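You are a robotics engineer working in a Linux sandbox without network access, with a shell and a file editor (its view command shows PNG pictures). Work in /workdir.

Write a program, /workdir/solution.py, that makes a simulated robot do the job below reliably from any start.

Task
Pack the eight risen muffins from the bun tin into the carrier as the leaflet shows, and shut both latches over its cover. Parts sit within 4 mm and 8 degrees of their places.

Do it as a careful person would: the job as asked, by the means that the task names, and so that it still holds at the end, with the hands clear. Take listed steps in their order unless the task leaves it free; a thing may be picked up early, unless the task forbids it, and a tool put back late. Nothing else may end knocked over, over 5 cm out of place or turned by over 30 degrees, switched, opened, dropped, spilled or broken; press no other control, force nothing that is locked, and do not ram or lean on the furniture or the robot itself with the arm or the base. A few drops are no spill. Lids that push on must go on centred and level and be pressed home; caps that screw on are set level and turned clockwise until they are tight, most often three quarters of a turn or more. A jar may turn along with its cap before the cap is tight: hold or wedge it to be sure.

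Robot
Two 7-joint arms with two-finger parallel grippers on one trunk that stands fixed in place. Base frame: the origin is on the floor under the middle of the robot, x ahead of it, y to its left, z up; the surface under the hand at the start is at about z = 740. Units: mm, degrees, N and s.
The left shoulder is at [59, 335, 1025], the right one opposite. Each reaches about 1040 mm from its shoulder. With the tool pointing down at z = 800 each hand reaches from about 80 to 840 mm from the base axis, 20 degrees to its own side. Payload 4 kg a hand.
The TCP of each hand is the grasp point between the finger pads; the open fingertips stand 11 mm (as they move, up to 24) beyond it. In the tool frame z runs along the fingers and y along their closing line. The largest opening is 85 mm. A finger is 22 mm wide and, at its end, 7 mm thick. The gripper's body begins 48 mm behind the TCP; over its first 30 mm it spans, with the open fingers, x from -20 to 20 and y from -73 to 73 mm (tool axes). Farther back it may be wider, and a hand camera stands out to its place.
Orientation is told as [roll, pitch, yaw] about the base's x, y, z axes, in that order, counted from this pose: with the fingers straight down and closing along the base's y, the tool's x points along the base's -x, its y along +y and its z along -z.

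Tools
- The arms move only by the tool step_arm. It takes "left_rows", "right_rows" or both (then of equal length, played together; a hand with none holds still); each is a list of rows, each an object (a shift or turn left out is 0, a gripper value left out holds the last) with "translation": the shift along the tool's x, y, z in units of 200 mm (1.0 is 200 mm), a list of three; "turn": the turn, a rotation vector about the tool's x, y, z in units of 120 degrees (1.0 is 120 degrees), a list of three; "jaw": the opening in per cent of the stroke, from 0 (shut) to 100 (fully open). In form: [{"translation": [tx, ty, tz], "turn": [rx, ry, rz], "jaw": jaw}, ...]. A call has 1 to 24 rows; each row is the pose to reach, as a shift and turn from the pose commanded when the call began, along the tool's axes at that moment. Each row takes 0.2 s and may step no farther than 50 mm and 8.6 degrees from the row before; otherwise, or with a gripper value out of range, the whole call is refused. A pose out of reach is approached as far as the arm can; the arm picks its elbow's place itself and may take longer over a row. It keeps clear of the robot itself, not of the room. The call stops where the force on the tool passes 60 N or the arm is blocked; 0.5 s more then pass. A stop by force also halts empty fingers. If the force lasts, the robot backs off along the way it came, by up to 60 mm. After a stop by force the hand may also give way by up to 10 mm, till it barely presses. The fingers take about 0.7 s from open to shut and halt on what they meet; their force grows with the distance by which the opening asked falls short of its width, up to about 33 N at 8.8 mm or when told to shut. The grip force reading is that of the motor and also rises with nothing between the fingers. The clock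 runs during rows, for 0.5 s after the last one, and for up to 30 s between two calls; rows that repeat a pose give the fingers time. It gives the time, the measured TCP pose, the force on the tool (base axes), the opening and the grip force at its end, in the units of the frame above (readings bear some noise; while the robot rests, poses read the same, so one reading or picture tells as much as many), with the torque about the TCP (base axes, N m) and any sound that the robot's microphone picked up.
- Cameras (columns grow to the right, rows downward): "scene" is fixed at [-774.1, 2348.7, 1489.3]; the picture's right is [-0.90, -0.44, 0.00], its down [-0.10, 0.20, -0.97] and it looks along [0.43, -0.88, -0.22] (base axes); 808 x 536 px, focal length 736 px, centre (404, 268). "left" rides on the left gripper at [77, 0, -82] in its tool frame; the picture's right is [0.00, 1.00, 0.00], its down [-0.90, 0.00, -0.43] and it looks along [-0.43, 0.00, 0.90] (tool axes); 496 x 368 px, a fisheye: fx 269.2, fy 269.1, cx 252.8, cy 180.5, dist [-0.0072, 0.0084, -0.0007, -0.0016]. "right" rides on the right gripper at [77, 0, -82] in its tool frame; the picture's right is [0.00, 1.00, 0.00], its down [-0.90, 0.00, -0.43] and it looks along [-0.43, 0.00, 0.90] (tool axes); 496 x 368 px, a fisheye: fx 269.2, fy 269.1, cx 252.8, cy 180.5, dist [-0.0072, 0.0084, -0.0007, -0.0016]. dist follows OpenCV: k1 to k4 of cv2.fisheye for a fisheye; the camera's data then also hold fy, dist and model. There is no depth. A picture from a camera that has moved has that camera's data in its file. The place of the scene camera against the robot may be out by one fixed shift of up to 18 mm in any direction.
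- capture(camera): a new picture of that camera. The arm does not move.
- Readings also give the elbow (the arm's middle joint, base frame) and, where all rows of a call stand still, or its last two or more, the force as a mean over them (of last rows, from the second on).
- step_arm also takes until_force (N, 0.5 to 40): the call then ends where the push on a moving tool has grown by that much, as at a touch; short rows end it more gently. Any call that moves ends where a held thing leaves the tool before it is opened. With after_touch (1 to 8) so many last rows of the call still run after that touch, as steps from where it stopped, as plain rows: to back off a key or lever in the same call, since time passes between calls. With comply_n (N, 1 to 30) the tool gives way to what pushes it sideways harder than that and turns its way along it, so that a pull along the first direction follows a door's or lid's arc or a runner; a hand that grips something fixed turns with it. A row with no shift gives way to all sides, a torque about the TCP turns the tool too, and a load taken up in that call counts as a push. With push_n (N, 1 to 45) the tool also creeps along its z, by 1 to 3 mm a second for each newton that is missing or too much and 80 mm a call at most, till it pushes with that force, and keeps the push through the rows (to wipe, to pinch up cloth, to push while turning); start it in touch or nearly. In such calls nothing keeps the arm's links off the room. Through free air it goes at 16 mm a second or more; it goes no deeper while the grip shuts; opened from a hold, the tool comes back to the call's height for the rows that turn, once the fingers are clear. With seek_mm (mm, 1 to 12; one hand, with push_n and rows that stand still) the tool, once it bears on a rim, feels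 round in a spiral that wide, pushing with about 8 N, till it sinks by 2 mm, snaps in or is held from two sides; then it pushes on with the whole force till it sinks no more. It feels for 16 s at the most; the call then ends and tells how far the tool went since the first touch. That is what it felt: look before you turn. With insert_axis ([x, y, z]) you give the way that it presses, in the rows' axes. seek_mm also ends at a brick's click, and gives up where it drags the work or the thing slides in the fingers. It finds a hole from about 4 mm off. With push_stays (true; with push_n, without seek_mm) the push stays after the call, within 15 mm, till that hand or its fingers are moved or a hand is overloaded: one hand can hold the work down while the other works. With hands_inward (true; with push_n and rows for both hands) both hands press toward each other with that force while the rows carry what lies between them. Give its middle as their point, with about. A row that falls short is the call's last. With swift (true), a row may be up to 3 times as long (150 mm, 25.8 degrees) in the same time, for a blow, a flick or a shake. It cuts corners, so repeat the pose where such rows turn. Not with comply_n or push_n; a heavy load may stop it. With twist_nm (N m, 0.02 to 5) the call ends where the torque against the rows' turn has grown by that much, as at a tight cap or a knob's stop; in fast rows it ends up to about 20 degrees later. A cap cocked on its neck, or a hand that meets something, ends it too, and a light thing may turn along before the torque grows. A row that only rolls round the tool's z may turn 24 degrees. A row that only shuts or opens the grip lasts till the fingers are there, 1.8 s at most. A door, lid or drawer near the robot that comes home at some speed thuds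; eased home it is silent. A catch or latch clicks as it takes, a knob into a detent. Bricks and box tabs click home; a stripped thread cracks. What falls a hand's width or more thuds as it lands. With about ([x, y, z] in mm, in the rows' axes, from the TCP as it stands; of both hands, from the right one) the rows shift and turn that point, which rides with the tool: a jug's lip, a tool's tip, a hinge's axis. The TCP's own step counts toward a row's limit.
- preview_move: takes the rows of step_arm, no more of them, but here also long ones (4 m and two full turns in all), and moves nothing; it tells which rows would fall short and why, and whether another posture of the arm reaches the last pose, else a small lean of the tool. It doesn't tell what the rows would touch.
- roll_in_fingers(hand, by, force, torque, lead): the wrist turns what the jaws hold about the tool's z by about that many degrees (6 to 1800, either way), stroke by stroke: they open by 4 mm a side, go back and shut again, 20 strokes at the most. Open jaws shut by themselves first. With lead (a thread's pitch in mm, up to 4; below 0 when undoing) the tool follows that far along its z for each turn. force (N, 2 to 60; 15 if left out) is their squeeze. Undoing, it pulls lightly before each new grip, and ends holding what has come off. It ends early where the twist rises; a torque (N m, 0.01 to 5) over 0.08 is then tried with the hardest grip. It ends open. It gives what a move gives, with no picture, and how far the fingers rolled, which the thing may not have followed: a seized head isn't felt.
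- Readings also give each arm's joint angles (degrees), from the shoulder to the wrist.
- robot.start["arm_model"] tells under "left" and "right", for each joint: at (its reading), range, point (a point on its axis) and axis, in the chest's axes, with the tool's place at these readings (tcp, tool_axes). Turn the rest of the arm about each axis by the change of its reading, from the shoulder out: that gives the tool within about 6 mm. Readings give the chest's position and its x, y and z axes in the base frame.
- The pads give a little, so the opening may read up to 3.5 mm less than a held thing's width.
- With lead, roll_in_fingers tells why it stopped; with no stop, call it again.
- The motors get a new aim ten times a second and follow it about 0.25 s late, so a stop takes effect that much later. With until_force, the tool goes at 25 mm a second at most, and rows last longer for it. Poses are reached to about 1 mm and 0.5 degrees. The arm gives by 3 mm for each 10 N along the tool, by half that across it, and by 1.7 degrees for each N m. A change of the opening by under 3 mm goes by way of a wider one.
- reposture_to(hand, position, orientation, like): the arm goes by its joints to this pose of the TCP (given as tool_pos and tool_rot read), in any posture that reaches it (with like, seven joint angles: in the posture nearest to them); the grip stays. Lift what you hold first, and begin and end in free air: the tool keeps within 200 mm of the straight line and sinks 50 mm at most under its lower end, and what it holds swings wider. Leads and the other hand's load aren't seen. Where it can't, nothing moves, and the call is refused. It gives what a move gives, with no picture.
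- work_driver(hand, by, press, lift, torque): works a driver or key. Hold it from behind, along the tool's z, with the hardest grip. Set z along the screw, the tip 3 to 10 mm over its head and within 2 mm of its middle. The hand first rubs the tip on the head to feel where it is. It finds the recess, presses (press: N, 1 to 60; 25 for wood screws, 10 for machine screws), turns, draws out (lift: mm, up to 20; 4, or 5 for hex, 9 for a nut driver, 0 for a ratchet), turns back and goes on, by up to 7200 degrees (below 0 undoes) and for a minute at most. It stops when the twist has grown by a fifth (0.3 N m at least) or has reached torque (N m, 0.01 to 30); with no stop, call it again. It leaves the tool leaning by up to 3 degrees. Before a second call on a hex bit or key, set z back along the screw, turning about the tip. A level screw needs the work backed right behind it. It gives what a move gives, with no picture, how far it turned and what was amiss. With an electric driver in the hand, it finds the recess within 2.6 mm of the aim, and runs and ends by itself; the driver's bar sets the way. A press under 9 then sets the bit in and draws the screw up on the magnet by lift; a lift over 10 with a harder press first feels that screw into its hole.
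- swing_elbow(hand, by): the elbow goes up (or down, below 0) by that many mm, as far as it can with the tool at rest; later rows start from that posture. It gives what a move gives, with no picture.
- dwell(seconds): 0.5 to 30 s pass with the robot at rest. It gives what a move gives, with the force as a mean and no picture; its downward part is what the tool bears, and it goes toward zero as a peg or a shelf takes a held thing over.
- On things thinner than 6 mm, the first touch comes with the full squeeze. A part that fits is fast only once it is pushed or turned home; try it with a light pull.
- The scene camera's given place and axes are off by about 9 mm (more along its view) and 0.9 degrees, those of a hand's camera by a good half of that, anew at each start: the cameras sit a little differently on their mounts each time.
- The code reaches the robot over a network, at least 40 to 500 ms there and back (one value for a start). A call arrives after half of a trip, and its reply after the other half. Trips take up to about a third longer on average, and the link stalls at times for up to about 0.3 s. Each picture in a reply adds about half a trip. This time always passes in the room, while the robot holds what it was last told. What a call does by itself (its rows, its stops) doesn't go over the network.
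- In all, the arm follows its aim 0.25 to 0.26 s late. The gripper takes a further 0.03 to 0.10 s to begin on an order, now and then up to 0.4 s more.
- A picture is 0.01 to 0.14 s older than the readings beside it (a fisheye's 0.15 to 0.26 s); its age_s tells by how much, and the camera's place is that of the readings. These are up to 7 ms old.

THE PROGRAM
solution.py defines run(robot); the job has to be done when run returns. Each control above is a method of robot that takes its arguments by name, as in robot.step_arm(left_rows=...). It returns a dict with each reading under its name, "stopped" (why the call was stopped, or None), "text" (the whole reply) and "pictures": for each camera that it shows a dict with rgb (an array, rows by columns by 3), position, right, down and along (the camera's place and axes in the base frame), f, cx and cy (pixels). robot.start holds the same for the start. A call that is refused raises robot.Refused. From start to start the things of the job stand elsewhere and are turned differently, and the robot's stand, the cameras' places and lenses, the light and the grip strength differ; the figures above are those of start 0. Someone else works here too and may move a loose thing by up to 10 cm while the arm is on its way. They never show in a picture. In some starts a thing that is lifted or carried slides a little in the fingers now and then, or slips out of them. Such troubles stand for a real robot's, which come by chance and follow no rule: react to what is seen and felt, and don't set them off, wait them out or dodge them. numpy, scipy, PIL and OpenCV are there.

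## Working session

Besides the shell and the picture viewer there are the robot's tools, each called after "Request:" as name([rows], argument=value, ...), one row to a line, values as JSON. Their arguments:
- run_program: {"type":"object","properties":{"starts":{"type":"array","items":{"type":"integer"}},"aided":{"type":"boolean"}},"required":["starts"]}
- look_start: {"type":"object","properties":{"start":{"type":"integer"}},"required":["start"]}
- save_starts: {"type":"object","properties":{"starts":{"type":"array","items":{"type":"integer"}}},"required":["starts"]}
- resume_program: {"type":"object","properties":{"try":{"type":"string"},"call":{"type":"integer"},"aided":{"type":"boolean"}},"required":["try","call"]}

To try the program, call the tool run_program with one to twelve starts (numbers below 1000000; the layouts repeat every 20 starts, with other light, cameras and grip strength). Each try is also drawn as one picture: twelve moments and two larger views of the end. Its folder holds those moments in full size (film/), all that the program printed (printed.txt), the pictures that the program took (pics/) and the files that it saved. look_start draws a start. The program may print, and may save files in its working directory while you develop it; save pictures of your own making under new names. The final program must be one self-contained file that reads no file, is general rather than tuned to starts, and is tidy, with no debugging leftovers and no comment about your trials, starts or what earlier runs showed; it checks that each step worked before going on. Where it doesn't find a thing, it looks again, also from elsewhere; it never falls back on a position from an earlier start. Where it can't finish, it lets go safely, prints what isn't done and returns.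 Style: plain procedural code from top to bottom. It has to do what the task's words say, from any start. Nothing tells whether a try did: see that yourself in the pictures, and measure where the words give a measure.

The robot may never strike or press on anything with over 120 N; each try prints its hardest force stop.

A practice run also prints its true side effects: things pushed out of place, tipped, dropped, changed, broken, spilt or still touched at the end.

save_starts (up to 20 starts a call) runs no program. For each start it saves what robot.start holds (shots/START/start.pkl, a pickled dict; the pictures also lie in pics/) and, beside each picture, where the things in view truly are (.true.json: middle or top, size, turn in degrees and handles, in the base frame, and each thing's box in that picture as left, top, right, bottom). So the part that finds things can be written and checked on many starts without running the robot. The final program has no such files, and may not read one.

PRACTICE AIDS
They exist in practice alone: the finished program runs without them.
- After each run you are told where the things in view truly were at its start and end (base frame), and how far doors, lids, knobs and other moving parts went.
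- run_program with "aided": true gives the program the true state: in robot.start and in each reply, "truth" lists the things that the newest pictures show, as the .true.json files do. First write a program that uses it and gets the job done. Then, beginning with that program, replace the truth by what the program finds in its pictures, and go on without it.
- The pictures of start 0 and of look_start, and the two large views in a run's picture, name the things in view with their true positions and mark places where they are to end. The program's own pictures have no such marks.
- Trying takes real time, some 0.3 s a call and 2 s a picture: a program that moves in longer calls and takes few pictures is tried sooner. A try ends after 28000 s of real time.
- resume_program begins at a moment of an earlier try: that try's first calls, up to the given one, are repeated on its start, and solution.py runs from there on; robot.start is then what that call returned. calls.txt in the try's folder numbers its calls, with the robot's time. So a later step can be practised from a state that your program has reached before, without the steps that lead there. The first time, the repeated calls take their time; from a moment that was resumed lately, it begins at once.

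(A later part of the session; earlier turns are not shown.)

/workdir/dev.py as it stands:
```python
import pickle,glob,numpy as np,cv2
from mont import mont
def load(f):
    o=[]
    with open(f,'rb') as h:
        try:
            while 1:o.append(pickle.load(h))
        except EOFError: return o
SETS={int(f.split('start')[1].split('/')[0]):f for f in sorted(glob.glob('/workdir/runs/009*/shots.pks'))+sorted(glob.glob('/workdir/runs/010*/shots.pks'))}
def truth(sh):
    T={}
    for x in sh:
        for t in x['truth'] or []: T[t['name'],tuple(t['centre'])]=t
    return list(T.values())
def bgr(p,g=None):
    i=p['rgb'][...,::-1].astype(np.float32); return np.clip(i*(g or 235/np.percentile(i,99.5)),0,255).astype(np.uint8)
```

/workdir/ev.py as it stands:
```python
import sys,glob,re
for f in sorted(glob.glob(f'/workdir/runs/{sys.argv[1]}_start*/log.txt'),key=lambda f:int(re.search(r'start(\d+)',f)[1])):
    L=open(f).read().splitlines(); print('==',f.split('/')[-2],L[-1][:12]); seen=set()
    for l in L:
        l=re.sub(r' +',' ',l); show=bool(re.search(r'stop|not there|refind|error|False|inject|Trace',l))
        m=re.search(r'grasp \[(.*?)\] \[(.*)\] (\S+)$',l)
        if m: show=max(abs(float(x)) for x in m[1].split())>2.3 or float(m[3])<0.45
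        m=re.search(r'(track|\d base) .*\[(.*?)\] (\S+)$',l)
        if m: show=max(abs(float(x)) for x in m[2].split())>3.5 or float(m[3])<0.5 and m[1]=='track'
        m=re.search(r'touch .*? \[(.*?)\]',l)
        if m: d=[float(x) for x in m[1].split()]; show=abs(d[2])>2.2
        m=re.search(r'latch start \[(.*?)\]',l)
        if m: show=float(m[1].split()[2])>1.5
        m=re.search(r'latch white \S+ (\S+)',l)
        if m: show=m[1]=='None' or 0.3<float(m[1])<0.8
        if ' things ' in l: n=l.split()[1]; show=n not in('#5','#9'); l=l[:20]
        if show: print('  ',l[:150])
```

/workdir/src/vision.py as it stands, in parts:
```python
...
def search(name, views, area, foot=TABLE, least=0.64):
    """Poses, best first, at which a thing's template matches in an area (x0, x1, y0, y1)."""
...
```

Request:
run_program(starts=[276,1062,1025,1000,1021,1074,1096,1008,1092,1006,1061,1003])

```text
start 276: the program ran to its end; ended at 672 s after 335 calls; force stops 0; side effects: none; picture: runs/048_start276/film.png
truly, at the start (base frame, mm): carrier base middle [456.0, -141.0, 751.0], turned 179.0 degrees; flat deck middle [280.0, -365.0, 756.0], turned -90.0 degrees; legged deck middle [478.0, -355.0, 779.0], turned -90.0 degrees; small red muffin middle [541.0, 72.0, 756.0], turned -107.0 degrees; small yellow muffin middle [370.0, 238.0, 759.0], turned 40.0 degrees; small red muffin middle [450.0, 12.0, 756.0], turned -26.0 degrees; small yellow muffin middle [272.0, -63.0, 756.0], turned 0.0 degrees; small green muffin middle [523.0, 163.0, 756.0], turned 6.0 degrees; small pink muffin middle [269.0, 24.0, 756.0], turned 107.0 degrees; small green muffin middle [326.0, 348.0, 756.0], turned 69.0 degrees; small pink muffin middle [509.0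, 323.0, 756.0], turned 25.0 degrees; carrier cover middle [400.0, -598.0, 801.0], turned 31.0 degrees; sunken muffin middle [370.0, 165.0, 755.0], turned 12.0 degrees; carrier left latch middle [570.0, -142.0, 755.0], turned to 65.0 degrees (shut 0.0, open 65.0); carrier leaflet middle [718.0, -160.0, 873.0], turned -93.0 degrees; bun tin middle [370.0, 165.0, 748.0], turned -90.0 degrees
truly, at the end (base frame, mm): carrier base middle [458.0, -141.0, 751.0], turned 179.0 degrees; flat deck middle [458.0, -142.0, 760.0], turned -91.0 degrees; legged deck middle [459.0, -142.0, 786.0], turned -91.0 degrees; small red muffin middle [418.0, -180.0, 763.0], turned -154.0 degrees; small yellow muffin middle [498.0, -182.0, 763.0], turned -5.0 degrees; small red muffin middle [499.0, -102.0, 763.0], turned -56.0 degrees; small yellow muffin middle [420.0, -102.0, 763.0], turned -14.0 degrees; small green muffin middle [500.0, -103.0, 812.0], turned 20.0 degrees; small pink muffin middle [420.0, -102.0, 812.0], turned 78.0 degrees; small green muffin middle [419.0, -180.0, 812.0], turned 24.0 degrees; small pink muffin middle [499.0, -181.0, 812.0], turned -21.0 degrees; carrier cover middle [457.0, -142.0, 817.0], turned -1.0 degrees; carrier right latch middle [358.0, -139.0, 763.0], turned to 0.1 degrees (shut 0.0, open 65.0); carrier left latch middle [557.0, -142.0, 763.0], turned to 0.0 degrees (shut 0.0, open 65.0); carrier leaflet middle [718.0, -160.0, 873.0], turned -93.0 degrees; folded blue t-shirt middle [542.0, 571.0, 771.0], turned -89.0 degrees
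truly, parts that move: carrier left latch turns from 0 (shut) to 65 (open) degrees: 65 at the start, 0 to 65 on the way, 0 at the end; carrier right latch turns from 0 (shut) to 65 (open) degrees: 65 at the start, 0.1 to 65 on the way, 0.1 at the end
red: not gripped
Not seated yet: red
Done: the muffins are packed and both latches are shut.

start 1062: the program ran to its end; ended at 593 s after 301 calls; force stops 0; side effects: none; picture: runs/048_start1062/film.png
truly, at the start (base frame, mm): carrier base middle [468.0, -202.0, 751.0], turned -110.0 degrees; flat deck middle [335.0, -457.0, 756.0], turned -93.0 degrees; legged deck middle [525.0, -433.0, 779.0], turned -91.0 degrees; small red muffin middle [347.0, 65.0, 759.0], turned -35.0 degrees; small yellow muffin middle [590.0, 17.0, 756.0], turned -66.0 degrees; small red muffin middle [562.0, 100.0, 756.0], turned -176.0 degrees; small yellow muffin middle [633.0, 213.0, 756.0], turned 50.0 degrees; small green muffin middle [347.0, 138.0, 759.0], turned -7.0 degrees; small pink muffin middle [347.0, -8.0, 759.0], turned 78.0 degrees; small green muffin middle [420.0, -8.0, 759.0], turned 125.0 degrees; small pink muffin middle [445.0, 247.0, 756.0], turned 117.0 degrees; carrier cover middle [433.0, -679.0, 801.0], turned -1.0 degrees; sunken muffin middle [420.0, 65.0, 755.0], turned 12.0 degrees; bun tin middle [420.0, 65.0, 748.0], turned -90.0 degrees; carrier left latch middle [508.0, -94.0, 755.0], turned to 65.0 degrees (shut 0.0, open 65.0); carrier right latch middle [429.0, -310.0, 755.0], turned to 65.0 degrees (shut 0.0, open 65.0)
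truly, at the end (base frame, mm): carrier base middle [470.0, -200.0, 751.0], turned -110.0 degrees; flat deck middle [470.0, -200.0, 760.0], turned -20.0 degrees; legged deck middle [469.0, -200.0, 786.0], turned -20.0 degrees; small red muffin middle [445.0, -150.0, 763.0], turned -54.0 degrees; small yellow muffin middle [418.0, -224.0, 763.0], turned -85.0 degrees; small red muffin middle [493.0, -251.0, 763.0], turned -151.0 degrees; small yellow muffin middle [521.0, -176.0, 763.0], turned 35.0 degrees; small green muffin middle [493.0, -251.0, 812.0], turned -55.0 degrees; small pink muffin middle [418.0, -224.0, 812.0], turned 59.0 degrees; small green muffin middle [445.0, -149.0, 812.0], turned 104.0 degrees; small pink muffin middle [520.0, -175.0, 812.0], turned 82.0 degrees; carrier cover middle [470.0, -200.0, 817.0], turned 70.0 degrees; carrier right latch middle [436.0, -293.0, 763.0], turned to 0.1 degrees (shut 0.0, open 65.0); carrier left latch middle [503.0, -106.0, 763.0], turned to 0.0 degrees (shut 0.0, open 65.0); carrier leaflet middle [752.0, -203.0, 873.0], turned -93.0 degrees; sunken muffin middle [420.0, 65.0, 755.0], turned 12.0 degrees
truly, parts that move: carrier left latch turns from 0 (shut) to 65 (open) degrees: 65 at the start, 0 to 65 on the way, 0 at the end; carrier right latch turns from 0 (shut) to 65 (open) degrees: 65 at the start, 0.1 to 65 on the way, 0.1 at the end
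Done: the muffins are packed and both latches are shut.

start 1025: the program ran to its end; ended at 796 s after 380 calls; force stops 0; side effects: none; picture: runs/048_start1025/film.png
truly, at the start (base frame, mm): carrier base middle [507.0, -204.0, 751.0], turned -59.0 degrees; flat deck middle [389.0, -518.0, 756.0], turned -102.0 degrees; legged deck middle [600.0, -525.0, 779.0], turned -99.0 degrees; small red muffin middle [443.0, 233.0, 756.0], turned -156.0 degrees; small yellow muffin middle [331.0, 251.0, 756.0], turned -123.0 degrees; small red muffin middle [493.0, -8.0, 759.0], turned 31.0 degrees; small yellow muffin middle [493.0, 65.0, 759.0], turned 106.0 degrees; small green muffin middle [347.0, 138.0, 759.0], turned -7.0 degrees; small pink muffin middle [347.0, -8.0, 759.0], turned 78.0 degrees; small green muffin middle [581.0, 74.0, 756.0], turned 49.0 degrees; small pink muffin middle [671.0, 201.0, 756.0], turned -77.0 degrees; carrier cover middle [383.0, -743.0, 801.0], turned 88.0 degrees; sunken muffin middle [420.0, 65.0, 755.0], turned 12.0 degrees; bun tin middle [420.0, 65.0, 748.0], turned -90.0 degrees; carrier right latch middle [566.0, -302.0, 755.0], turned to 65.0 degrees (shut 0.0, open 65.0); carrier left latch middle [449.0, -105.0, 755.0], turned to 65.0 degrees (shut 0.0, open 65.0)
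truly, at the end (base frame, mm): carrier base middle [508.0, -205.0, 751.0], turned -59.0 degrees; flat deck middle [508.0, -205.0, 760.0], turned -59.0 degrees; legged deck middle [508.0, -205.0, 786.0], turned -59.0 degrees; small red muffin middle [563.0, -219.0, 763.0], turned 159.0 degrees; small yellow muffin middle [522.0, -151.0, 763.0], turned -163.0 degrees; small red muffin middle [454.0, -191.0, 763.0], turned 17.0 degrees; small yellow muffin middle [495.0, -260.0, 763.0], turned 46.0 degrees; small green muffin middle [563.0, -219.0, 812.0], turned -48.0 degrees; small pink muffin middle [494.0, -259.0, 812.0], turned 47.0 degrees; small green muffin middle [454.0, -191.0, 812.0], turned 85.0 degrees; small pink muffin middle [522.0, -150.0, 812.0], turned -63.0 degrees; carrier cover middle [508.0, -205.0, 817.0], turned 120.0 degrees; carrier right latch middle [558.0, -290.0, 763.0], turned to 0.1 degrees (shut 0.0, open 65.0); carrier leaflet middle [769.0, -172.0, 873.0], turned -89.0 degrees; carrier left latch middle [457.0, -119.0, 763.0], turned to 0.0 degrees (shut 0.0, open 65.0)
truly, parts that move: carrier right latch turns from 0 (shut) to 65 (open) degrees: 65 at the start, 0.1 to 65 on the way, 0.1 at the end; carrier left latch turns from 0 (shut) to 65 (open) degrees: 65 at the start, 0 to 65 on the way, 0 at the end
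legged deck: lost from the fingers
Not seated yet: legged deck
legged deck: not gripped
Not seated yet: legged deck
Done: the muffins are packed and both latches are shut.

start 1000: the program ran to its end; ended at 621 s after 341 calls; force stops 0; side effects: none; picture: runs/048_start1000/film.png
truly, at the start (base frame, mm): carrier base middle [439.0, -152.0, 751.0], turned 81.0 degrees; flat deck middle [280.0, -431.0, 756.0], turned -91.0 degrees; legged deck middle [479.0, -393.0, 779.0], turned -86.0 degrees; small red muffin middle [297.0, 115.0, 759.0], turned -35.0 degrees; small yellow muffin middle [248.0, 286.0, 756.0], turned 131.0 degrees; small red muffin middle [271.0, -271.0, 756.0], turned 150.0 degrees; small yellow muffin middle [443.0, 115.0, 759.0], turned 106.0 degrees; small green muffin middle [604.0, 178.0, 756.0], turned -168.0 degrees; small pink muffin middle [277.0, -62.0, 756.0], turned -160.0 degrees; small green muffin middle [527.0, 58.0, 756.0], turned -77.0 degrees; small pink muffin middle [455.0, 276.0, 756.0], turned 121.0 degrees; carrier cover middle [421.0, -672.0, 801.0], turned 131.0 degrees; sunken muffin middle [370.0, 115.0, 755.0], turned 12.0 degrees; bun tin middle [370.0, 115.0, 748.0], turned -90.0 degrees; carrier right latch middle [458.0, -39.0, 755.0], turned to 65.0 degrees (shut 0.0, open 65.0); carrier left latch middle [420.0, -265.0, 755.0], turned to 65.0 degrees (shut 0.0, open 65.0)
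truly, at the end (base frame, mm): carrier base middle [439.0, -153.0, 751.0], turned 81.0 degrees; flat deck middle [440.0, -154.0, 760.0], turned -10.0 degrees; legged deck middle [441.0, -154.0, 786.0], turned -10.0 degrees; small red muffin middle [472.0, -200.0, 763.0], turned -44.0 degrees; small yellow muffin middle [486.0, -122.0, 763.0], turned 76.0 degrees; small red muffin middle [407.0, -109.0, 763.0], turned 170.0 degrees; small yellow muffin middle [394.0, -187.0, 763.0], turned 96.0 degrees; small green muffin middle [474.0, -199.0, 812.0], turned 167.0 degrees; small pink muffin middle [395.0, -187.0, 812.0], turned 177.0 degrees; small green muffin middle [408.0, -108.0, 812.0], turned -70.0 degrees; small pink muffin middle [487.0, -121.0, 812.0], turned 82.0 degrees; carrier cover middle [440.0, -153.0, 817.0], turned -100.0 degrees; carrier left latch middle [423.0, -251.0, 763.0], turned to 0.1 degrees (shut 0.0, open 65.0); carrier right latch middle [455.0, -55.0, 763.0], turned to 0.0 degrees (shut 0.0, open 65.0); carrier leaflet middle [705.0, -110.0, 873.0], turned -95.0 degrees; folded blue t-shirt middle [542.0, 521.0, 771.0], turned -89.0 degrees
truly, parts that move: carrier right latch turns from 0 (shut) to 65 (open) degrees: 65 at the start, 0 to 65 on the way, 0 at the end; carrier left latch turns from 0 (shut) to 65 (open) degrees: 65 at the start, 0.1 to 65 on the way, 0.1 at the end
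cover: not gripped
Not seated yet: cover
Done: the muffins are packed and both latches are shut.

start 1021: the program ran to its end; ended at 617 s after 342 calls; force stops 0; side effects: none; picture: runs/048_start1021/film.png
truly, at the start (base frame, mm): carrier base middle [496.0, -193.0, 751.0], turned -174.0 degrees; flat deck middle [344.0, -443.0, 756.0], turned -89.0 degrees; legged deck middle [559.0, -439.0, 779.0], turned -84.0 degrees; small red muffin middle [317.0, -235.0, 756.0], turned -114.0 degrees; small yellow muffin middle [420.0, 138.0, 759.0], turned 40.0 degrees; small red muffin middle [493.0, -8.0, 759.0], turned 31.0 degrees; small yellow muffin middle [328.0, 254.0, 756.0], turned 82.0 degrees; small green muffin middle [347.0, 138.0, 759.0], turned -7.0 degrees; small pink muffin middle [444.0, 237.0, 756.0], turned -89.0 degrees; small green muffin middle [420.0, -8.0, 759.0], turned 125.0 degrees; small pink muffin middle [570.0, 131.0, 756.0], turned -109.0 degrees; carrier cover middle [415.0, -723.0, 801.0], turned 15.0 degrees; sunken muffin middle [420.0, 65.0, 755.0], turned 12.0 degrees; bun tin middle [420.0, 65.0, 748.0], turned -90.0 degrees; carrier right latch middle [382.0, -205.0, 755.0], turned to 65.0 degrees (shut 0.0, open 65.0); carrier leaflet middle [741.0, -99.0, 873.0], turned -89.0 degrees
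truly, at the end (base frame, mm): carrier base middle [497.0, -193.0, 751.0], turned -174.0 degrees; flat deck middle [497.0, -194.0, 760.0], turned -84.0 degrees; legged deck middle [498.0, -194.0, 786.0], turned -84.0 degrees; small red muffin middle [462.0, -238.0, 763.0], turned -122.0 degrees; small yellow muffin middle [454.0, -160.0, 763.0], turned 42.0 degrees; small red muffin middle [533.0, -151.0, 763.0], turned 37.0 degrees; small yellow muffin middle [542.0, -229.0, 763.0], turned 28.0 degrees; small green muffin middle [462.0, -238.0, 812.0], turned -47.0 degrees; small pink muffin middle [542.0, -229.0, 812.0], turned -123.0 degrees; small green muffin middle [534.0, -151.0, 812.0], turned 102.0 degrees; small pink muffin middle [454.0, -158.0, 812.0], turned -73.0 degrees; carrier cover middle [497.0, -194.0, 817.0], turned 6.0 degrees; carrier right latch middle [398.0, -204.0, 763.0], turned to 0.1 degrees (shut 0.0, open 65.0); carrier left latch middle [596.0, -183.0, 763.0], turned to 0.0 degrees (shut 0.0, open 65.0); carrier leaflet middle [741.0, -99.0, 873.0], turned -89.0 degrees; sunken muffin middle [420.0, 65.0, 755.0], turned 12.0 degrees
truly, parts that move: carrier right latch turns from 0 (shut) to 65 (open) degrees: 65 at the start, 0.1 to 65 on the way, 0.1 at the end; carrier left latch turns from 0 (shut) to 65 (open) degrees: 65 at the start, 0 to 65 on the way, 0 at the end
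flat deck: lost from the fingers
Not seated yet: flat deck
Done: the muffins are packed and both latches are shut.

start 1074: the program ran to its end; ended at 536 s after 299 calls; force stops 0; side effects: none; picture: runs/048_start1074/film.png
truly, at the start (base frame, mm): carrier base middle [408.0, -246.0, 751.0], turned -87.0 degrees; flat deck middle [341.0, -489.0, 756.0], turned -91.0 degrees; legged deck middle [533.0, -486.0, 779.0], turned -95.0 degrees; small red muffin middle [412.0, 207.0, 756.0], turned 104.0 degrees; small yellow muffin middle [420.0, 88.0, 759.0], turned 40.0 degrees; small red muffin middle [598.0, 38.0, 756.0], turned -59.0 degrees; small yellow muffin middle [493.0, 15.0, 759.0], turned 106.0 degrees; small green muffin middle [347.0, 88.0, 759.0], turned -7.0 degrees; small pink muffin middle [576.0, -91.0, 756.0], turned -103.0 degrees; small green muffin middle [420.0, -58.0, 759.0], turned 125.0 degrees; small pink muffin middle [582.0, 182.0, 756.0], turned 136.0 degrees; carrier cover middle [458.0, -732.0, 801.0], turned 58.0 degrees; sunken muffin middle [420.0, 15.0, 755.0], turned 12.0 degrees; bun tin middle [420.0, 15.0, 748.0], turned -90.0 degrees; carrier right latch middle [413.0, -361.0, 755.0], turned to 65.0 degrees (shut 0.0, open 65.0); carrier left latch middle [402.0, -132.0, 755.0], turned to 65.0 degrees (shut 0.0, open 65.0)
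truly, at the end (base frame, mm): carrier base middle [408.0, -247.0, 751.0], turned -87.0 degrees; flat deck middle [407.0, -248.0, 760.0], turned -87.0 degrees; legged deck middle [408.0, -248.0, 786.0], turned -87.0 degrees; small red muffin middle [449.0, -286.0, 763.0], turned 60.0 degrees; small yellow muffin middle [445.0, -206.0, 763.0], turned 42.0 degrees; small red muffin middle [366.0, -209.0, 763.0], turned -72.0 degrees; small yellow muffin middle [369.0, -290.0, 763.0], turned 108.0 degrees; small green muffin middle [450.0, -284.0, 812.0], turned -50.0 degrees; small pink muffin middle [371.0, -289.0, 812.0], turned -85.0 degrees; small green muffin middle [367.0, -209.0, 812.0], turned 112.0 degrees; small pink muffin middle [446.0, -206.0, 812.0], turned 125.0 degrees; carrier cover middle [407.0, -246.0, 817.0], turned 93.0 degrees; carrier right latch middle [413.0, -346.0, 763.0], turned to 0.1 degrees (shut 0.0, open 65.0); carrier left latch middle [403.0, -147.0, 763.0], turned to 0.0 degrees (shut 0.0, open 65.0); carrier leaflet middle [750.0, -257.0, 873.0], turned -89.0 degrees; sunken muffin middle [420.0, 15.0, 755.0], turned 12.0 degrees
truly, parts that move: carrier right latch turns from 0 (shut) to 65 (open) degrees: 65 at the start, 0.1 to 65 on the way, 0.1 at the end; carrier left latch turns from 0 (shut) to 65 (open) degrees: 65 at the start, 0 to 65 on the way, 0 at the end
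Done: the muffins are packed and both latches are shut.

start 1096: the program ran to its end; ended at 595 s after 342 calls; force stops 0; side effects: none; picture: runs/048_start1096/film.png
truly, at the start (base frame, mm): carrier base middle [456.0, -141.0, 751.0], turned 179.0 degrees; flat deck middle [280.0, -366.0, 756.0], turned -90.0 degrees; legged deck middle [478.0, -355.0, 779.0], turned -90.0 degrees; small red muffin middle [541.0, 72.0, 756.0], turned -107.0 degrees; small yellow muffin middle [370.0, 238.0, 759.0], turned 40.0 degrees; small red muffin middle [450.0, 12.0, 756.0], turned -26.0 degrees; small yellow muffin middle [272.0, -63.0, 756.0], turned 0.0 degrees; small green muffin middle [523.0, 163.0, 756.0], turned 6.0 degrees; small pink muffin middle [269.0, 24.0, 756.0], turned 107.0 degrees; small green muffin middle [326.0, 348.0, 756.0], turned 69.0 degrees; small pink muffin middle [509.0, 323.0, 756.0], turned 25.0 degrees; carrier cover middle [400.0, -598.0, 801.0], turned 31.0 degrees; carrier left latch middle [570.0, -142.0, 755.0], turned to 65.0 degrees (shut 0.0, open 65.0); carrier leaflet middle [718.0, -160.0, 873.0], turned -93.0 degrees; sunken muffin middle [370.0, 165.0, 755.0], turned 12.0 degrees; bun tin middle [370.0, 165.0, 748.0], turned -90.0 degrees
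truly, at the end (base frame, mm): carrier base middle [457.0, -141.0, 751.0], turned 179.0 degrees; flat deck middle [458.0, -142.0, 760.0], turned -91.0 degrees; legged deck middle [458.0, -141.0, 786.0], turned -91.0 degrees; small red muffin middle [417.0, -180.0, 763.0], turned -124.0 degrees; small yellow muffin middle [497.0, -181.0, 763.0], turned -6.0 degrees; small red muffin middle [498.0, -102.0, 763.0], turned -57.0 degrees; small yellow muffin middle [418.0, -101.0, 763.0], turned -14.0 degrees; small green muffin middle [497.0, -102.0, 812.0], turned 20.0 degrees; small pink muffin middle [418.0, -101.0, 812.0], turned 77.0 degrees; small green muffin middle [418.0, -181.0, 812.0], turned 37.0 degrees; small pink muffin middle [498.0, -181.0, 812.0], turned -6.0 degrees; carrier cover middle [458.0, -141.0, 817.0], turned -1.0 degrees; carrier right latch middle [358.0, -140.0, 763.0], turned to 0.1 degrees (shut 0.0, open 65.0); carrier left latch middle [557.0, -142.0, 763.0], turned to 0.0 degrees (shut 0.0, open 65.0); carrier leaflet middle [718.0, -160.0, 873.0], turned -93.0 degrees; folded blue t-shirt middle [542.0, 571.0, 771.0], turned -89.0 degrees
truly, parts that move: carrier left latch turns from 0 (shut) to 65 (open) degrees: 65 at the start, 0 to 65 on the way, 0 at the end; carrier right latch turns from 0 (shut) to 65 (open) degrees: 65 at the start, 0.1 to 65 on the way, 0.1 at the end
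legged deck: not gripped
Not seated yet: legged deck
Done: the muffins are packed and both latches are shut.

start 1008: the program ran to its end; ended at 657 s after 331 calls; force stops 0; side effects: none; picture: runs/048_start1008/film.png
truly, at the start (base frame, mm): carrier base middle [490.0, -117.0, 751.0], turned -96.0 degrees; flat deck middle [353.0, -359.0, 756.0], turned -9.0 degrees; legged deck middle [560.0, -353.0, 779.0], turned -102.0 degrees; small red muffin middle [347.0, 165.0, 759.0], turned -35.0 degrees; small yellow muffin middle [549.0, 329.0, 756.0], turned -145.0 degrees; small red muffin middle [316.0, -23.0, 756.0], turned -173.0 degrees; small yellow muffin middle [493.0, 165.0, 759.0], turned 106.0 degrees; small green muffin middle [347.0, 238.0, 759.0], turned -7.0 degrees; small pink muffin middle [327.0, 346.0, 756.0], turned 22.0 degrees; small green muffin middle [420.0, 92.0, 759.0], turned 125.0 degrees; small pink muffin middle [674.0, 182.0, 756.0], turned 159.0 degrees; carrier cover middle [503.0, -636.0, 801.0], turned -165.0 degrees; sunken muffin middle [420.0, 165.0, 755.0], turned 12.0 degrees; bun tin middle [420.0, 165.0, 748.0], turned -90.0 degrees; carrier left latch middle [501.0, -3.0, 755.0], turned to 65.0 degrees (shut 0.0, open 65.0); carrier right latch middle [479.0, -231.0, 755.0], turned to 65.0 degrees (shut 0.0, open 65.0)
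truly, at the end (base frame, mm): carrier base middle [490.0, -116.0, 751.0], turned -96.0 degrees; flat deck middle [490.0, -117.0, 760.0], turned -5.0 degrees; legged deck middle [491.0, -117.0, 786.0], turned -95.0 degrees; small red muffin middle [526.0, -160.0, 763.0], turned -40.0 degrees; small yellow muffin middle [534.0, -81.0, 763.0], turned 179.0 degrees; small red muffin middle [454.0, -73.0, 763.0], turned 165.0 degrees; small yellow muffin middle [447.0, -153.0, 763.0], turned 99.0 degrees; small green muffin middle [527.0, -160.0, 812.0], turned -58.0 degrees; small pink muffin middle [535.0, -81.0, 812.0], turned -15.0 degrees; small green muffin middle [455.0, -73.0, 812.0], turned 104.0 degrees; small pink muffin middle [449.0, -153.0, 812.0], turned -177.0 degrees; carrier cover middle [491.0, -117.0, 817.0], turned -96.0 degrees; carrier right latch middle [480.0, -215.0, 763.0], turned to 0.1 degrees (shut 0.0, open 65.0); carrier left latch middle [500.0, -17.0, 763.0], turned to 0.0 degrees (shut 0.0, open 65.0); carrier leaflet middle [765.0, -108.0, 873.0], turned -90.0 degrees
truly, parts that move: carrier left latch turns from 0 (shut) to 65 (open) degrees: 65 at the start, 0 to 65 on the way, 0 at the end; carrier right latch turns from 0 (shut) to 65 (open) degrees: 65 at the start, 0.1 to 65 on the way, 0.1 at the end
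yellow: not gripped
Not seated yet: yellow, red, red
Done: the muffins are packed and both latches are shut.

start 1092: the program ran to its end; ended at 691 s after 376 calls; force stops 0; side effects: none; picture: runs/048_start1092/film.png
truly, at the start (base frame, mm): carrier base middle [471.0, -267.0, 751.0], turned 28.0 degrees; flat deck middle [411.0, -506.0, 756.0], turned -93.0 degrees; legged deck middle [592.0, -503.0, 779.0], turned -90.0 degrees; small red muffin middle [448.0, 188.0, 756.0], turned -66.0 degrees; small yellow muffin middle [340.0, 211.0, 756.0], turned -125.0 degrees; small red muffin middle [682.0, 77.0, 756.0], turned 61.0 degrees; small yellow muffin middle [630.0, -36.0, 756.0], turned 20.0 degrees; small green muffin middle [397.0, 88.0, 759.0], turned -7.0 degrees; small pink muffin middle [397.0, -58.0, 759.0], turned 78.0 degrees; small green muffin middle [470.0, -58.0, 759.0], turned 125.0 degrees; small pink muffin middle [665.0, 169.0, 756.0], turned -53.0 degrees; carrier cover middle [458.0, -733.0, 801.0], turned 28.0 degrees; carrier right latch middle [572.0, -213.0, 755.0], turned to 65.0 degrees (shut 0.0, open 65.0); carrier left latch middle [370.0, -322.0, 755.0], turned to 65.0 degrees (shut 0.0, open 65.0); sunken muffin middle [470.0, 15.0, 755.0], turned 12.0 degrees; bun tin middle [470.0, 15.0, 748.0], turned -90.0 degrees
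truly, at the end (base frame, mm): carrier base middle [470.0, -268.0, 751.0], turned 28.0 degrees; flat deck middle [470.0, -268.0, 760.0], turned -62.0 degrees; legged deck middle [469.0, -268.0, 786.0], turned -62.0 degrees; small red muffin middle [454.0, -322.0, 763.0], turned -114.0 degrees; small yellow muffin middle [524.0, -285.0, 763.0], turned -172.0 degrees; small red muffin middle [487.0, -214.0, 763.0], turned 74.0 degrees; small yellow muffin middle [417.0, -252.0, 763.0], turned 18.0 degrees; small green muffin middle [454.0, -322.0, 812.0], turned -53.0 degrees; small pink muffin middle [415.0, -251.0, 812.0], turned 45.0 degrees; small green muffin middle [487.0, -214.0, 812.0], turned 107.0 degrees; small pink muffin middle [523.0, -285.0, 812.0], turned -98.0 degrees; carrier cover middle [470.0, -268.0, 817.0], turned 28.0 degrees; carrier left latch middle [382.0, -315.0, 763.0], turned to 0.1 degrees (shut 0.0, open 65.0); carrier right latch middle [558.0, -221.0, 763.0], turned to 0.0 degrees (shut 0.0, open 65.0)
truly, parts that move: carrier right latch turns from 0 (shut) to 65 (open) degrees: 65 at the start, 0 to 65 on the way, 0 at the end; carrier left latch turns from 0 (shut) to 65 (open) degrees: 65 at the start, 0.1 to 65 on the way, 0.1 at the end
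yellow: not gripped
Not seated yet: yellow, yellow, red, red
cover: lost from the fingers
Not seated yet: cover
Done: the muffins are packed and both latches are shut.

start 1006: the program ran to its end; ended at 531 s after 305 calls; force stops 0; side effects: none; picture: runs/048_start1006/film.png
truly, at the start (base frame, mm): carrier base middle [451.0, -197.0, 751.0], turned -2.0 degrees; flat deck middle [289.0, -470.0, 756.0], turned -101.0 degrees; legged deck middle [491.0, -443.0, 779.0], turned -90.0 degrees; small red muffin middle [539.0, 105.0, 756.0], turned 141.0 degrees; small yellow muffin middle [542.0, 9.0, 756.0], turned 159.0 degrees; small red muffin middle [443.0, -8.0, 759.0], turned 31.0 degrees; small yellow muffin middle [443.0, 65.0, 759.0], turned 106.0 degrees; small green muffin middle [358.0, 230.0, 756.0], turned -81.0 degrees; small pink muffin middle [297.0, -8.0, 759.0], turned 78.0 degrees; small green muffin middle [370.0, -8.0, 759.0], turned 125.0 degrees; small pink muffin middle [264.0, -98.0, 756.0], turned -127.0 degrees; carrier cover middle [365.0, -704.0, 801.0], turned -112.0 degrees; carrier right latch middle [566.0, -201.0, 755.0], turned to 65.0 degrees (shut 0.0, open 65.0); carrier left latch middle [337.0, -193.0, 755.0], turned to 65.0 degrees (shut 0.0, open 65.0); carrier leaflet middle [705.0, -153.0, 873.0], turned -91.0 degrees; sunken muffin middle [370.0, 65.0, 755.0], turned 12.0 degrees
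truly, at the end (base frame, mm): carrier base middle [454.0, -197.0, 751.0], turned -2.0 degrees; flat deck middle [454.0, -198.0, 760.0], turned -2.0 degrees; legged deck middle [453.0, -198.0, 786.0], turned -92.0 degrees; small red muffin middle [412.0, -235.0, 763.0], turned 109.0 degrees; small yellow muffin middle [415.0, -157.0, 763.0], turned 142.0 degrees; small red muffin middle [494.0, -159.0, 763.0], turned 30.0 degrees; small yellow muffin middle [491.0, -240.0, 763.0], turned 103.0 degrees; small green muffin middle [411.0, -236.0, 812.0], turned -126.0 degrees; small pink muffin middle [491.0, -239.0, 812.0], turned 76.0 degrees; small green muffin middle [495.0, -160.0, 812.0], turned 94.0 degrees; small pink muffin middle [414.0, -156.0, 812.0], turned -146.0 degrees; carrier cover middle [455.0, -196.0, 817.0], turned -2.0 degrees; carrier left latch middle [354.0, -193.0, 763.0], turned to 0.1 degrees (shut 0.0, open 65.0); carrier right latch middle [553.0, -201.0, 763.0], turned to 0.0 degrees (shut 0.0, open 65.0); carrier leaflet middle [705.0, -153.0, 873.0], turned -91.0 degrees; sunken muffin middle [370.0, 65.0, 755.0], turned 12.0 degrees
truly, parts that move: carrier right latch turns from 0 (shut) to 65 (open) degrees: 65 at the start, 0 to 65 on the way, 0 at the end; carrier left latch turns from 0 (shut) to 65 (open) degrees: 65 at the start, 0.1 to 65 on the way, 0.1 at the end
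Done: the muffins are packed and both latches are shut.

start 1061: the program ran to its end; ended at 680 s after 369 calls; force stops 0; side effects: none; picture: runs/048_start1061/film.png
truly, at the start (base frame, mm): carrier base middle [496.0, -193.0, 751.0], turned -174.0 degrees; flat deck middle [344.0, -443.0, 756.0], turned -89.0 degrees; legged deck middle [559.0, -439.0, 779.0], turned -84.0 degrees; small red muffin middle [317.0, -235.0, 756.0], turned -114.0 degrees; small yellow muffin middle [420.0, 138.0, 759.0], turned 40.0 degrees; small red muffin middle [493.0, -8.0, 759.0], turned 31.0 degrees; small yellow muffin middle [328.0, 254.0, 756.0], turned 82.0 degrees; small green muffin middle [347.0, 138.0, 759.0], turned -7.0 degrees; small pink muffin middle [444.0, 236.0, 756.0], turned -89.0 degrees; small green muffin middle [420.0, -8.0, 759.0], turned 125.0 degrees; small pink muffin middle [570.0, 131.0, 756.0], turned -109.0 degrees; carrier cover middle [415.0, -723.0, 801.0], turned 15.0 degrees; sunken muffin middle [420.0, 65.0, 755.0], turned 12.0 degrees; bun tin middle [420.0, 65.0, 748.0], turned -90.0 degrees; carrier right latch middle [382.0, -205.0, 755.0], turned to 65.0 degrees (shut 0.0, open 65.0); carrier left latch middle [610.0, -181.0, 755.0], turned to 65.0 degrees (shut 0.0, open 65.0)
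truly, at the end (base frame, mm): carrier base middle [498.0, -193.0, 751.0], turned -174.0 degrees; flat deck middle [497.0, -193.0, 760.0], turned -84.0 degrees; legged deck middle [498.0, -192.0, 786.0], turned -84.0 degrees; small red muffin middle [462.0, -237.0, 763.0], turned -122.0 degrees; small yellow muffin middle [453.0, -158.0, 763.0], turned 46.0 degrees; small red muffin middle [533.0, -150.0, 763.0], turned 38.0 degrees; small yellow muffin middle [541.0, -228.0, 763.0], turned 19.0 degrees; small green muffin middle [463.0, -236.0, 812.0], turned -46.0 degrees; small pink muffin middle [541.0, -228.0, 812.0], turned -128.0 degrees; small green muffin middle [533.0, -149.0, 812.0], turned 102.0 degrees; small pink muffin middle [453.0, -157.0, 812.0], turned -73.0 degrees; carrier cover middle [498.0, -194.0, 817.0], turned 6.0 degrees; carrier right latch middle [399.0, -204.0, 763.0], turned to 0.0 degrees (shut 0.0, open 65.0); carrier left latch middle [597.0, -183.0, 763.0], turned to 0.1 degrees (shut 0.0, open 65.0); carrier leaflet middle [742.0, -99.0, 873.0], turned -88.0 degrees; sunken muffin middle [420.0, 65.0, 755.0], turned 12.0 degrees
truly, parts that move: carrier right latch turns from 0 (shut) to 65 (open) degrees: 65 at the start, 0 to 65 on the way, 0 at the end; carrier left latch turns from 0 (shut) to 65 (open) degrees: 65 at the start, 0.1 to 65 on the way, 0.1 at the end
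flat deck: not gripped
Not seated yet: flat deck
Done: the muffins are packed and both latches are shut.

start 1003: the program ran to its end; ended at 513 s after 302 calls; force stops 0; side effects: none; picture: runs/048_start1003/film.png
truly, at the start (base frame, mm): carrier base middle [461.0, -198.0, 751.0], turned -94.0 degrees; flat deck middle [298.0, -408.0, 756.0], turned -89.0 degrees; legged deck middle [488.0, -405.0, 779.0], turned -91.0 degrees; small red muffin middle [281.0, -125.0, 756.0], turned 15.0 degrees; small yellow muffin middle [370.0, 188.0, 759.0], turned 40.0 degrees; small red muffin middle [537.0, -17.0, 756.0], turned -114.0 degrees; small yellow muffin middle [565.0, 201.0, 756.0], turned -86.0 degrees; small green muffin middle [498.0, 293.0, 756.0], turned 155.0 degrees; small pink muffin middle [297.0, 42.0, 759.0], turned 78.0 degrees; small green muffin middle [388.0, -35.0, 756.0], turned -98.0 degrees; small pink muffin middle [325.0, 306.0, 756.0], turned -111.0 degrees; carrier cover middle [447.0, -621.0, 801.0], turned -162.0 degrees; carrier right latch middle [452.0, -312.0, 755.0], turned to 65.0 degrees (shut 0.0, open 65.0); sunken muffin middle [370.0, 115.0, 755.0], turned 12.0 degrees; bun tin middle [370.0, 115.0, 748.0], turned -90.0 degrees; carrier leaflet middle [703.0, -122.0, 873.0], turned -93.0 degrees
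truly, at the end (base frame, mm): carrier base middle [461.0, -197.0, 751.0], turned -95.0 degrees; flat deck middle [461.0, -198.0, 760.0], turned -5.0 degrees; legged deck middle [461.0, -198.0, 786.0], turned -95.0 degrees; small red muffin middle [425.0, -154.0, 763.0], turned -5.0 degrees; small yellow muffin middle [418.0, -235.0, 763.0], turned -10.0 degrees; small red muffin middle [497.0, -241.0, 763.0], turned -133.0 degrees; small yellow muffin middle [504.0, -161.0, 763.0], turned -90.0 degrees; small green muffin middle [498.0, -240.0, 812.0], turned 105.0 degrees; small pink muffin middle [419.0, -235.0, 812.0], turned 29.0 degrees; small green muffin middle [425.0, -155.0, 812.0], turned -132.0 degrees; small pink muffin middle [504.0, -162.0, 812.0], turned -160.0 degrees; carrier cover middle [461.0, -199.0, 817.0], turned -95.0 degrees; carrier right latch middle [453.0, -296.0, 763.0], turned to 0.1 degrees (shut 0.0, open 65.0); carrier left latch middle [469.0, -98.0, 763.0], turned to 0.0 degrees (shut 0.0, open 65.0); carrier leaflet middle [703.0, -122.0, 873.0], turned -93.0 degrees; folded blue t-shirt middle [542.0, 521.0, 771.0], turned -89.0 degrees
truly, parts that move: carrier right latch turns from 0 (shut) to 65 (open) degrees: 65 at the start, 0.1 to 65 on the way, 0.1 at the end; carrier left latch turns from 0 (shut) to 65 (open) degrees: 65 at the start, 0 to 65 on the way, 0 at the end
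Done: the muffins are packed and both latches are shut.
```

```bash
cd /workdir && python ev.py 048
```

```text
== 048_start276  669.4 #82 l
    228.6 #29 not there any more red
    279.1 #37 things ba
== 048_start1000  618.9 #85 l
    167.7 #22 grasp [0.1 0.3 1.3] [0. 0. 0.] 0.44
    418.1 #60 not there any more cover
    466.2 #68 things ba
== 048_start1003  510.6 #72 l
== 048_start1006  528.6 #72 l
    461.6 #67 latch start [ 0.8 -0.3 4. -0.1 -0.6 0.1] [-2.1, 0.3, 0.8]
== 048_start1008  654.2 #82 l
    166.5 #21 not there any more yellow
    217.2 #29 things ba
== 048_start1021  615.2 #82 l
    9.2 #-1 stop out of reach [ 485.7 48.9 1065. -0.1 21.3 -78.8] [175.4, -50.5, 95.8, 68.3, 38.6, 82.2, 36.0] aim [ 487.1 69.9 1065.1 0. 22. -80. ] star
    10.1 #-1 stop out of reach [ 486.1 49.4 1071.9 0.2 21.5 -79. ] [175.4, -50.1, 95.6, 67.6, 38.3, 82.6, 36.0] aim [ 482.7 49.4 1105.1 0. 21.1 -78.5] st
    104.0 #11 stop stopped in row 9 (right hand): the held thing left the tool; the commanded pose is now the measured one [ 374.2 -392.7 853.6 0.1 0.1 -
    150.4 #19 things ba
    402.7 #56 track legged deck [ 0.3 -0.2 0. ] 0.41
== 048_start1025  792.9 #96 l
    294.5 #35 stop stopped in row 7 (right hand): the held thing left the tool; the commanded pose is now the measured one [ 589.3 -480.2 885.6 0. 0.2 -1
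    348.9 #43 things ba
    379.3 #47 not there any more legged deck
    432.9 #55 things ba
== 048_start1061  677.5 #88 l
    91.2 #11 not there any more flat deck
    136.2 #19 things ba
    164.1 #22 grasp [0.1 0.3 2.9] [-1. -0.3 -0. ] 0.89
    539.9 #77 latch start [-0.1 0.3 1.8 0. 0.1 -0. ] [-1.1, 0.1, -0.2]
    614.5 #83 latch start [-0.4 -0.1 7.5 0.1 0. -0.1] [-0.1, -0.1, 0.5]
== 048_start1062  590.3 #72 l
    288.9 #36 grasp [0.4 0.2 5.2] [ 3.9 -0. -0.1] 0.89
    486.0 #62 touch cover [ 0. -0.1 2.9 0.1 -0.1 0.1] True
== 048_start1074  534.3 #72 l
== 048_start1092  689.2 #95 l
    96.9 #12 grasp [0.6 0.3 3.9] [-2.6 -0.4 0. ] 0.84
    125.4 #17 not there any more yellow
    170.2 #25 things ba
    490.5 #70 stop stopped in row 8 (right hand): the held thing left the tool; the commanded pose is now the measured one [ 459.9 -729. 979.4 0.3 0. -15
    538.5 #78 things ba
== 048_start1096  593.4 #84 l
    239.5 #35 not there any more legged deck
    281.7 #43 things ba
```

```bash
cd /workdir && grep -n -i "latch" runs/048_start1061/log.txt | cut -c1-170; echo; grep -n -i "latch" runs/048_start1006/log.txt | cut -c1-170; echo; tail -62 runs/048_start1061/calls.txt | cut -c1-210 | head -50
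```

```text
104: 520.6 #76 latch 1 [0. 5. 6. 4.]
105: 530.3 #77 latch white 1 1.0
106: 539.9 #77 latch start [-0.1  0.3  1.8  0.   0.1 -0. ] [-1.1, 0.1, -0.2]
109: 553.1 #79 latch -1 [ 0.  0.  6. 11.]
110: 563.9 #80 latch white -1 1.0
111: 573.2 #80 latch start [ 0.4  0.6 -0.2 -0.2  0.2 -0. ] [0.1, -0.6, -0.1]
112: 578.6 #80 latch end 10 True [0.4, 0.0, 0.6]
113: 583.9 #81 latch white -1 0.0
116: 596.1 #83 latch 1 [0. 5. 6. 4.]
117: 614.5 #83 latch start [-0.4 -0.1  7.5  0.1  0.  -0.1] [-0.1, -0.1, 0.5]
118: 621.2 #84 latch white -1 0.0
121: 633.6 #86 latch 1 [0. 5. 6. 4.]
122: 651.9 #86 latch start [-0.2  0.3  0.1  0.   0.   0. ] [-1.0, -0.3, 1.9]
123: 657.2 #86 latch end 10 True [-0.5, 0.1, 0.2]
124: 668.0 #87 latch white 1 0.0
125: 677.5 #88 latch white -1 0.0

96: 442.1 #66 latch 1 [ 0. 10. -2. 11.]
97: 452.3 #67 latch white 1 1.0
98: 461.6 #67 latch start [ 0.8 -0.3  4.  -0.1 -0.6  0.1] [-2.1, 0.3, 0.8]
99: 466.9 #67 latch end 10 True [-0.6, -0.1, -0.3]
102: 481.3 #69 latch -1 [ 0.  0. -2. 11.]
103: 491.6 #70 latch white -1 1.0
104: 500.7 #70 latch start [ 0.2  0.1 -0.7 -0.1 -0.1 -0.2] [-0.7, 0.0, -0.5]
105: 506.8 #70 latch end 8 True [0.5, -1.4, 0.1]
106: 519.2 #71 latch white 1 0.0
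107: 528.6 #72 latch white -1 0.0

308 549.5 s reposture_to
309 549.7 s capture
310 551.9 s step_arm
311 553.1 s reposture_to
312 553.3 s capture
313 560.0 s step_arm
314 561.5 s step_arm
315 563.9 s reposture_to
316 564.1 s capture
317 569.6 s step_arm
318 571.1 s step_arm
319 573.2 s step_arm
320 577.5 s step_arm
321 578.6 s step_arm
322 579.4 s step_arm
323 581.1 s step_arm
324 583.0 s step_arm
325 583.9 s reposture_to
326 584.1 s capture
327 589.6 s step_arm
328 590.5 s step_arm
329 592.5 s reposture_to
330 592.7 s capture
331 594.9 s step_arm
332 596.1 s reposture_to
333 596.2 s capture
334 603.4 s step_arm
335 604.6 s step_arm
336 605.6 s reposture_to
337 611.1 s step_arm
338 612.6 s step_arm
339 614.5 s step_arm
340 616.2 s step_arm
341 619.1 s step_arm
342 621.2 s reposture_to
343 621.4 s capture
344 627.0 s step_arm
345 627.8 s step_arm
346 630.0 s reposture_to
347 630.1 s capture
348 632.4 s step_arm
349 633.6 s reposture_to
350 633.8 s capture
351 640.6 s step_arm
352 641.9 s step_arm
353 642.9 s reposture_to
354 648.3 s step_arm
355 649.8 s step_arm
356 651.9 s step_arm
357 656.2 s step_arm
```

```bash
cd /workdir && grep -h "latch start" runs/0[3-4]*_start*/log.txt | python -c "
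import sys,re,numpy as np
z=np.array([float(re.search(r'\[(.*?)\]',l)[1].split()[2]) for l in sys.stdin])
print(len(z), np.sort(z)[-15:], np.median(z))"; grep -h "latch end" runs/0[3-4]*_start*/log.txt | awk '{print $5,$6}' | sort | uniq -c
```

```text
112 [0.7 0.8 0.8 0.9 0.9 0.9 0.9 0.9 1.4 1.8 2.1 2.7 3.1 4.  7.5] -0.1
     80 10 True
     17 14 True
      1 6 True
     12 8 True
```

```bash
cd /workdir && cat t21.py && cat t9.py | head -40 && ls runs/048_start1061/film && python t21.py 048 1061:76 1061:77 1061:87 1061:5
```

```text
exec(open('t9.py').read())
np.set_printoptions(precision=1,suppress=True)
ims=[]
for a in sys.argv[2:]:
    s,i=a.split(':'); x=shots(sys.argv[1],s)[int(i)]; v=state(x); ims.append(bgr(v)); cv2.putText(ims[-1],a,(20,30),0,0.8,(0,0,255),2)
while len(ims)%3: ims.append(ims[0]*0)
cv2.imwrite('v/a.png',np.vstack([np.hstack(ims[i:i+3]) for i in range(0,len(ims),3)]))
from dev import *
import sys
exec(open('solution.py').read()); log=lambda *a:None
def state(x):
    S.mount,S.gain,S.things,S.held,S.grasp,S.truth=[x[k] for k in ('mount','gain','things','held','grasp','truth')]; S.aim=x['pose']; S.reply={'time_s':0,'right_finger_gap':x['gap']}
    return make_view(x['pic'],x['pose'],x['gap'])
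def tq(x,n,near=None):
    T=[t for t in x['truth'] if t['name']==NM.get(n,n if 'deck' in n else f'small {n} muffin')]
    t=min(T,key=lambda t:apart(x['pose'] if near is None else near,t['centre']))
    return np.r_[t['centre'][:2],t['centre'][2]-{'cover':61,'flat deck':16,'legged deck':39,'base':11.5}.get(n,16.3),t['yaw'],0,0],t
def draw(v,n,q,half=None,sc=1,reach=3):
    pts,px,nm,_=edges(v,n,q,reach); c=project(v,put(OUTLINES[n][1].mean(0),q)); im=bgr(v)
    M=np.array([[sc,0,sc*(half-c[0])],[0,sc,sc*(half-c[1])]]) if half else np.eye(3)[:2]*sc
    im=cv2.warpAffine(im,M,(int(2*half*sc),)*2 if half else (int(496*sc),int(368*sc)),flags=cv2.INTER_CUBIC)
    for p in px[::2]: cv2.circle(im,tuple((M@[*p,1]).round().astype(int)),1,(0,255,255),-1)
    for p in project(v,put(pts,q))[1::2] if len(pts) else []: cv2.circle(im,tuple((M@[*p,1]).round().astype(int)),1,(255,0,0),-1)
    return im
def shots(r,s): return load(f'/workdir/runs/{r}_start{s}/shots.pks')
00_0s.png
01_25s.png
02_62s.png
03_96s.png
04_124s.png
05_164s.png
06_218s.png
07_276s.png
08_347s.png
09_435s.png
10_570s.png
11_680s.png
```

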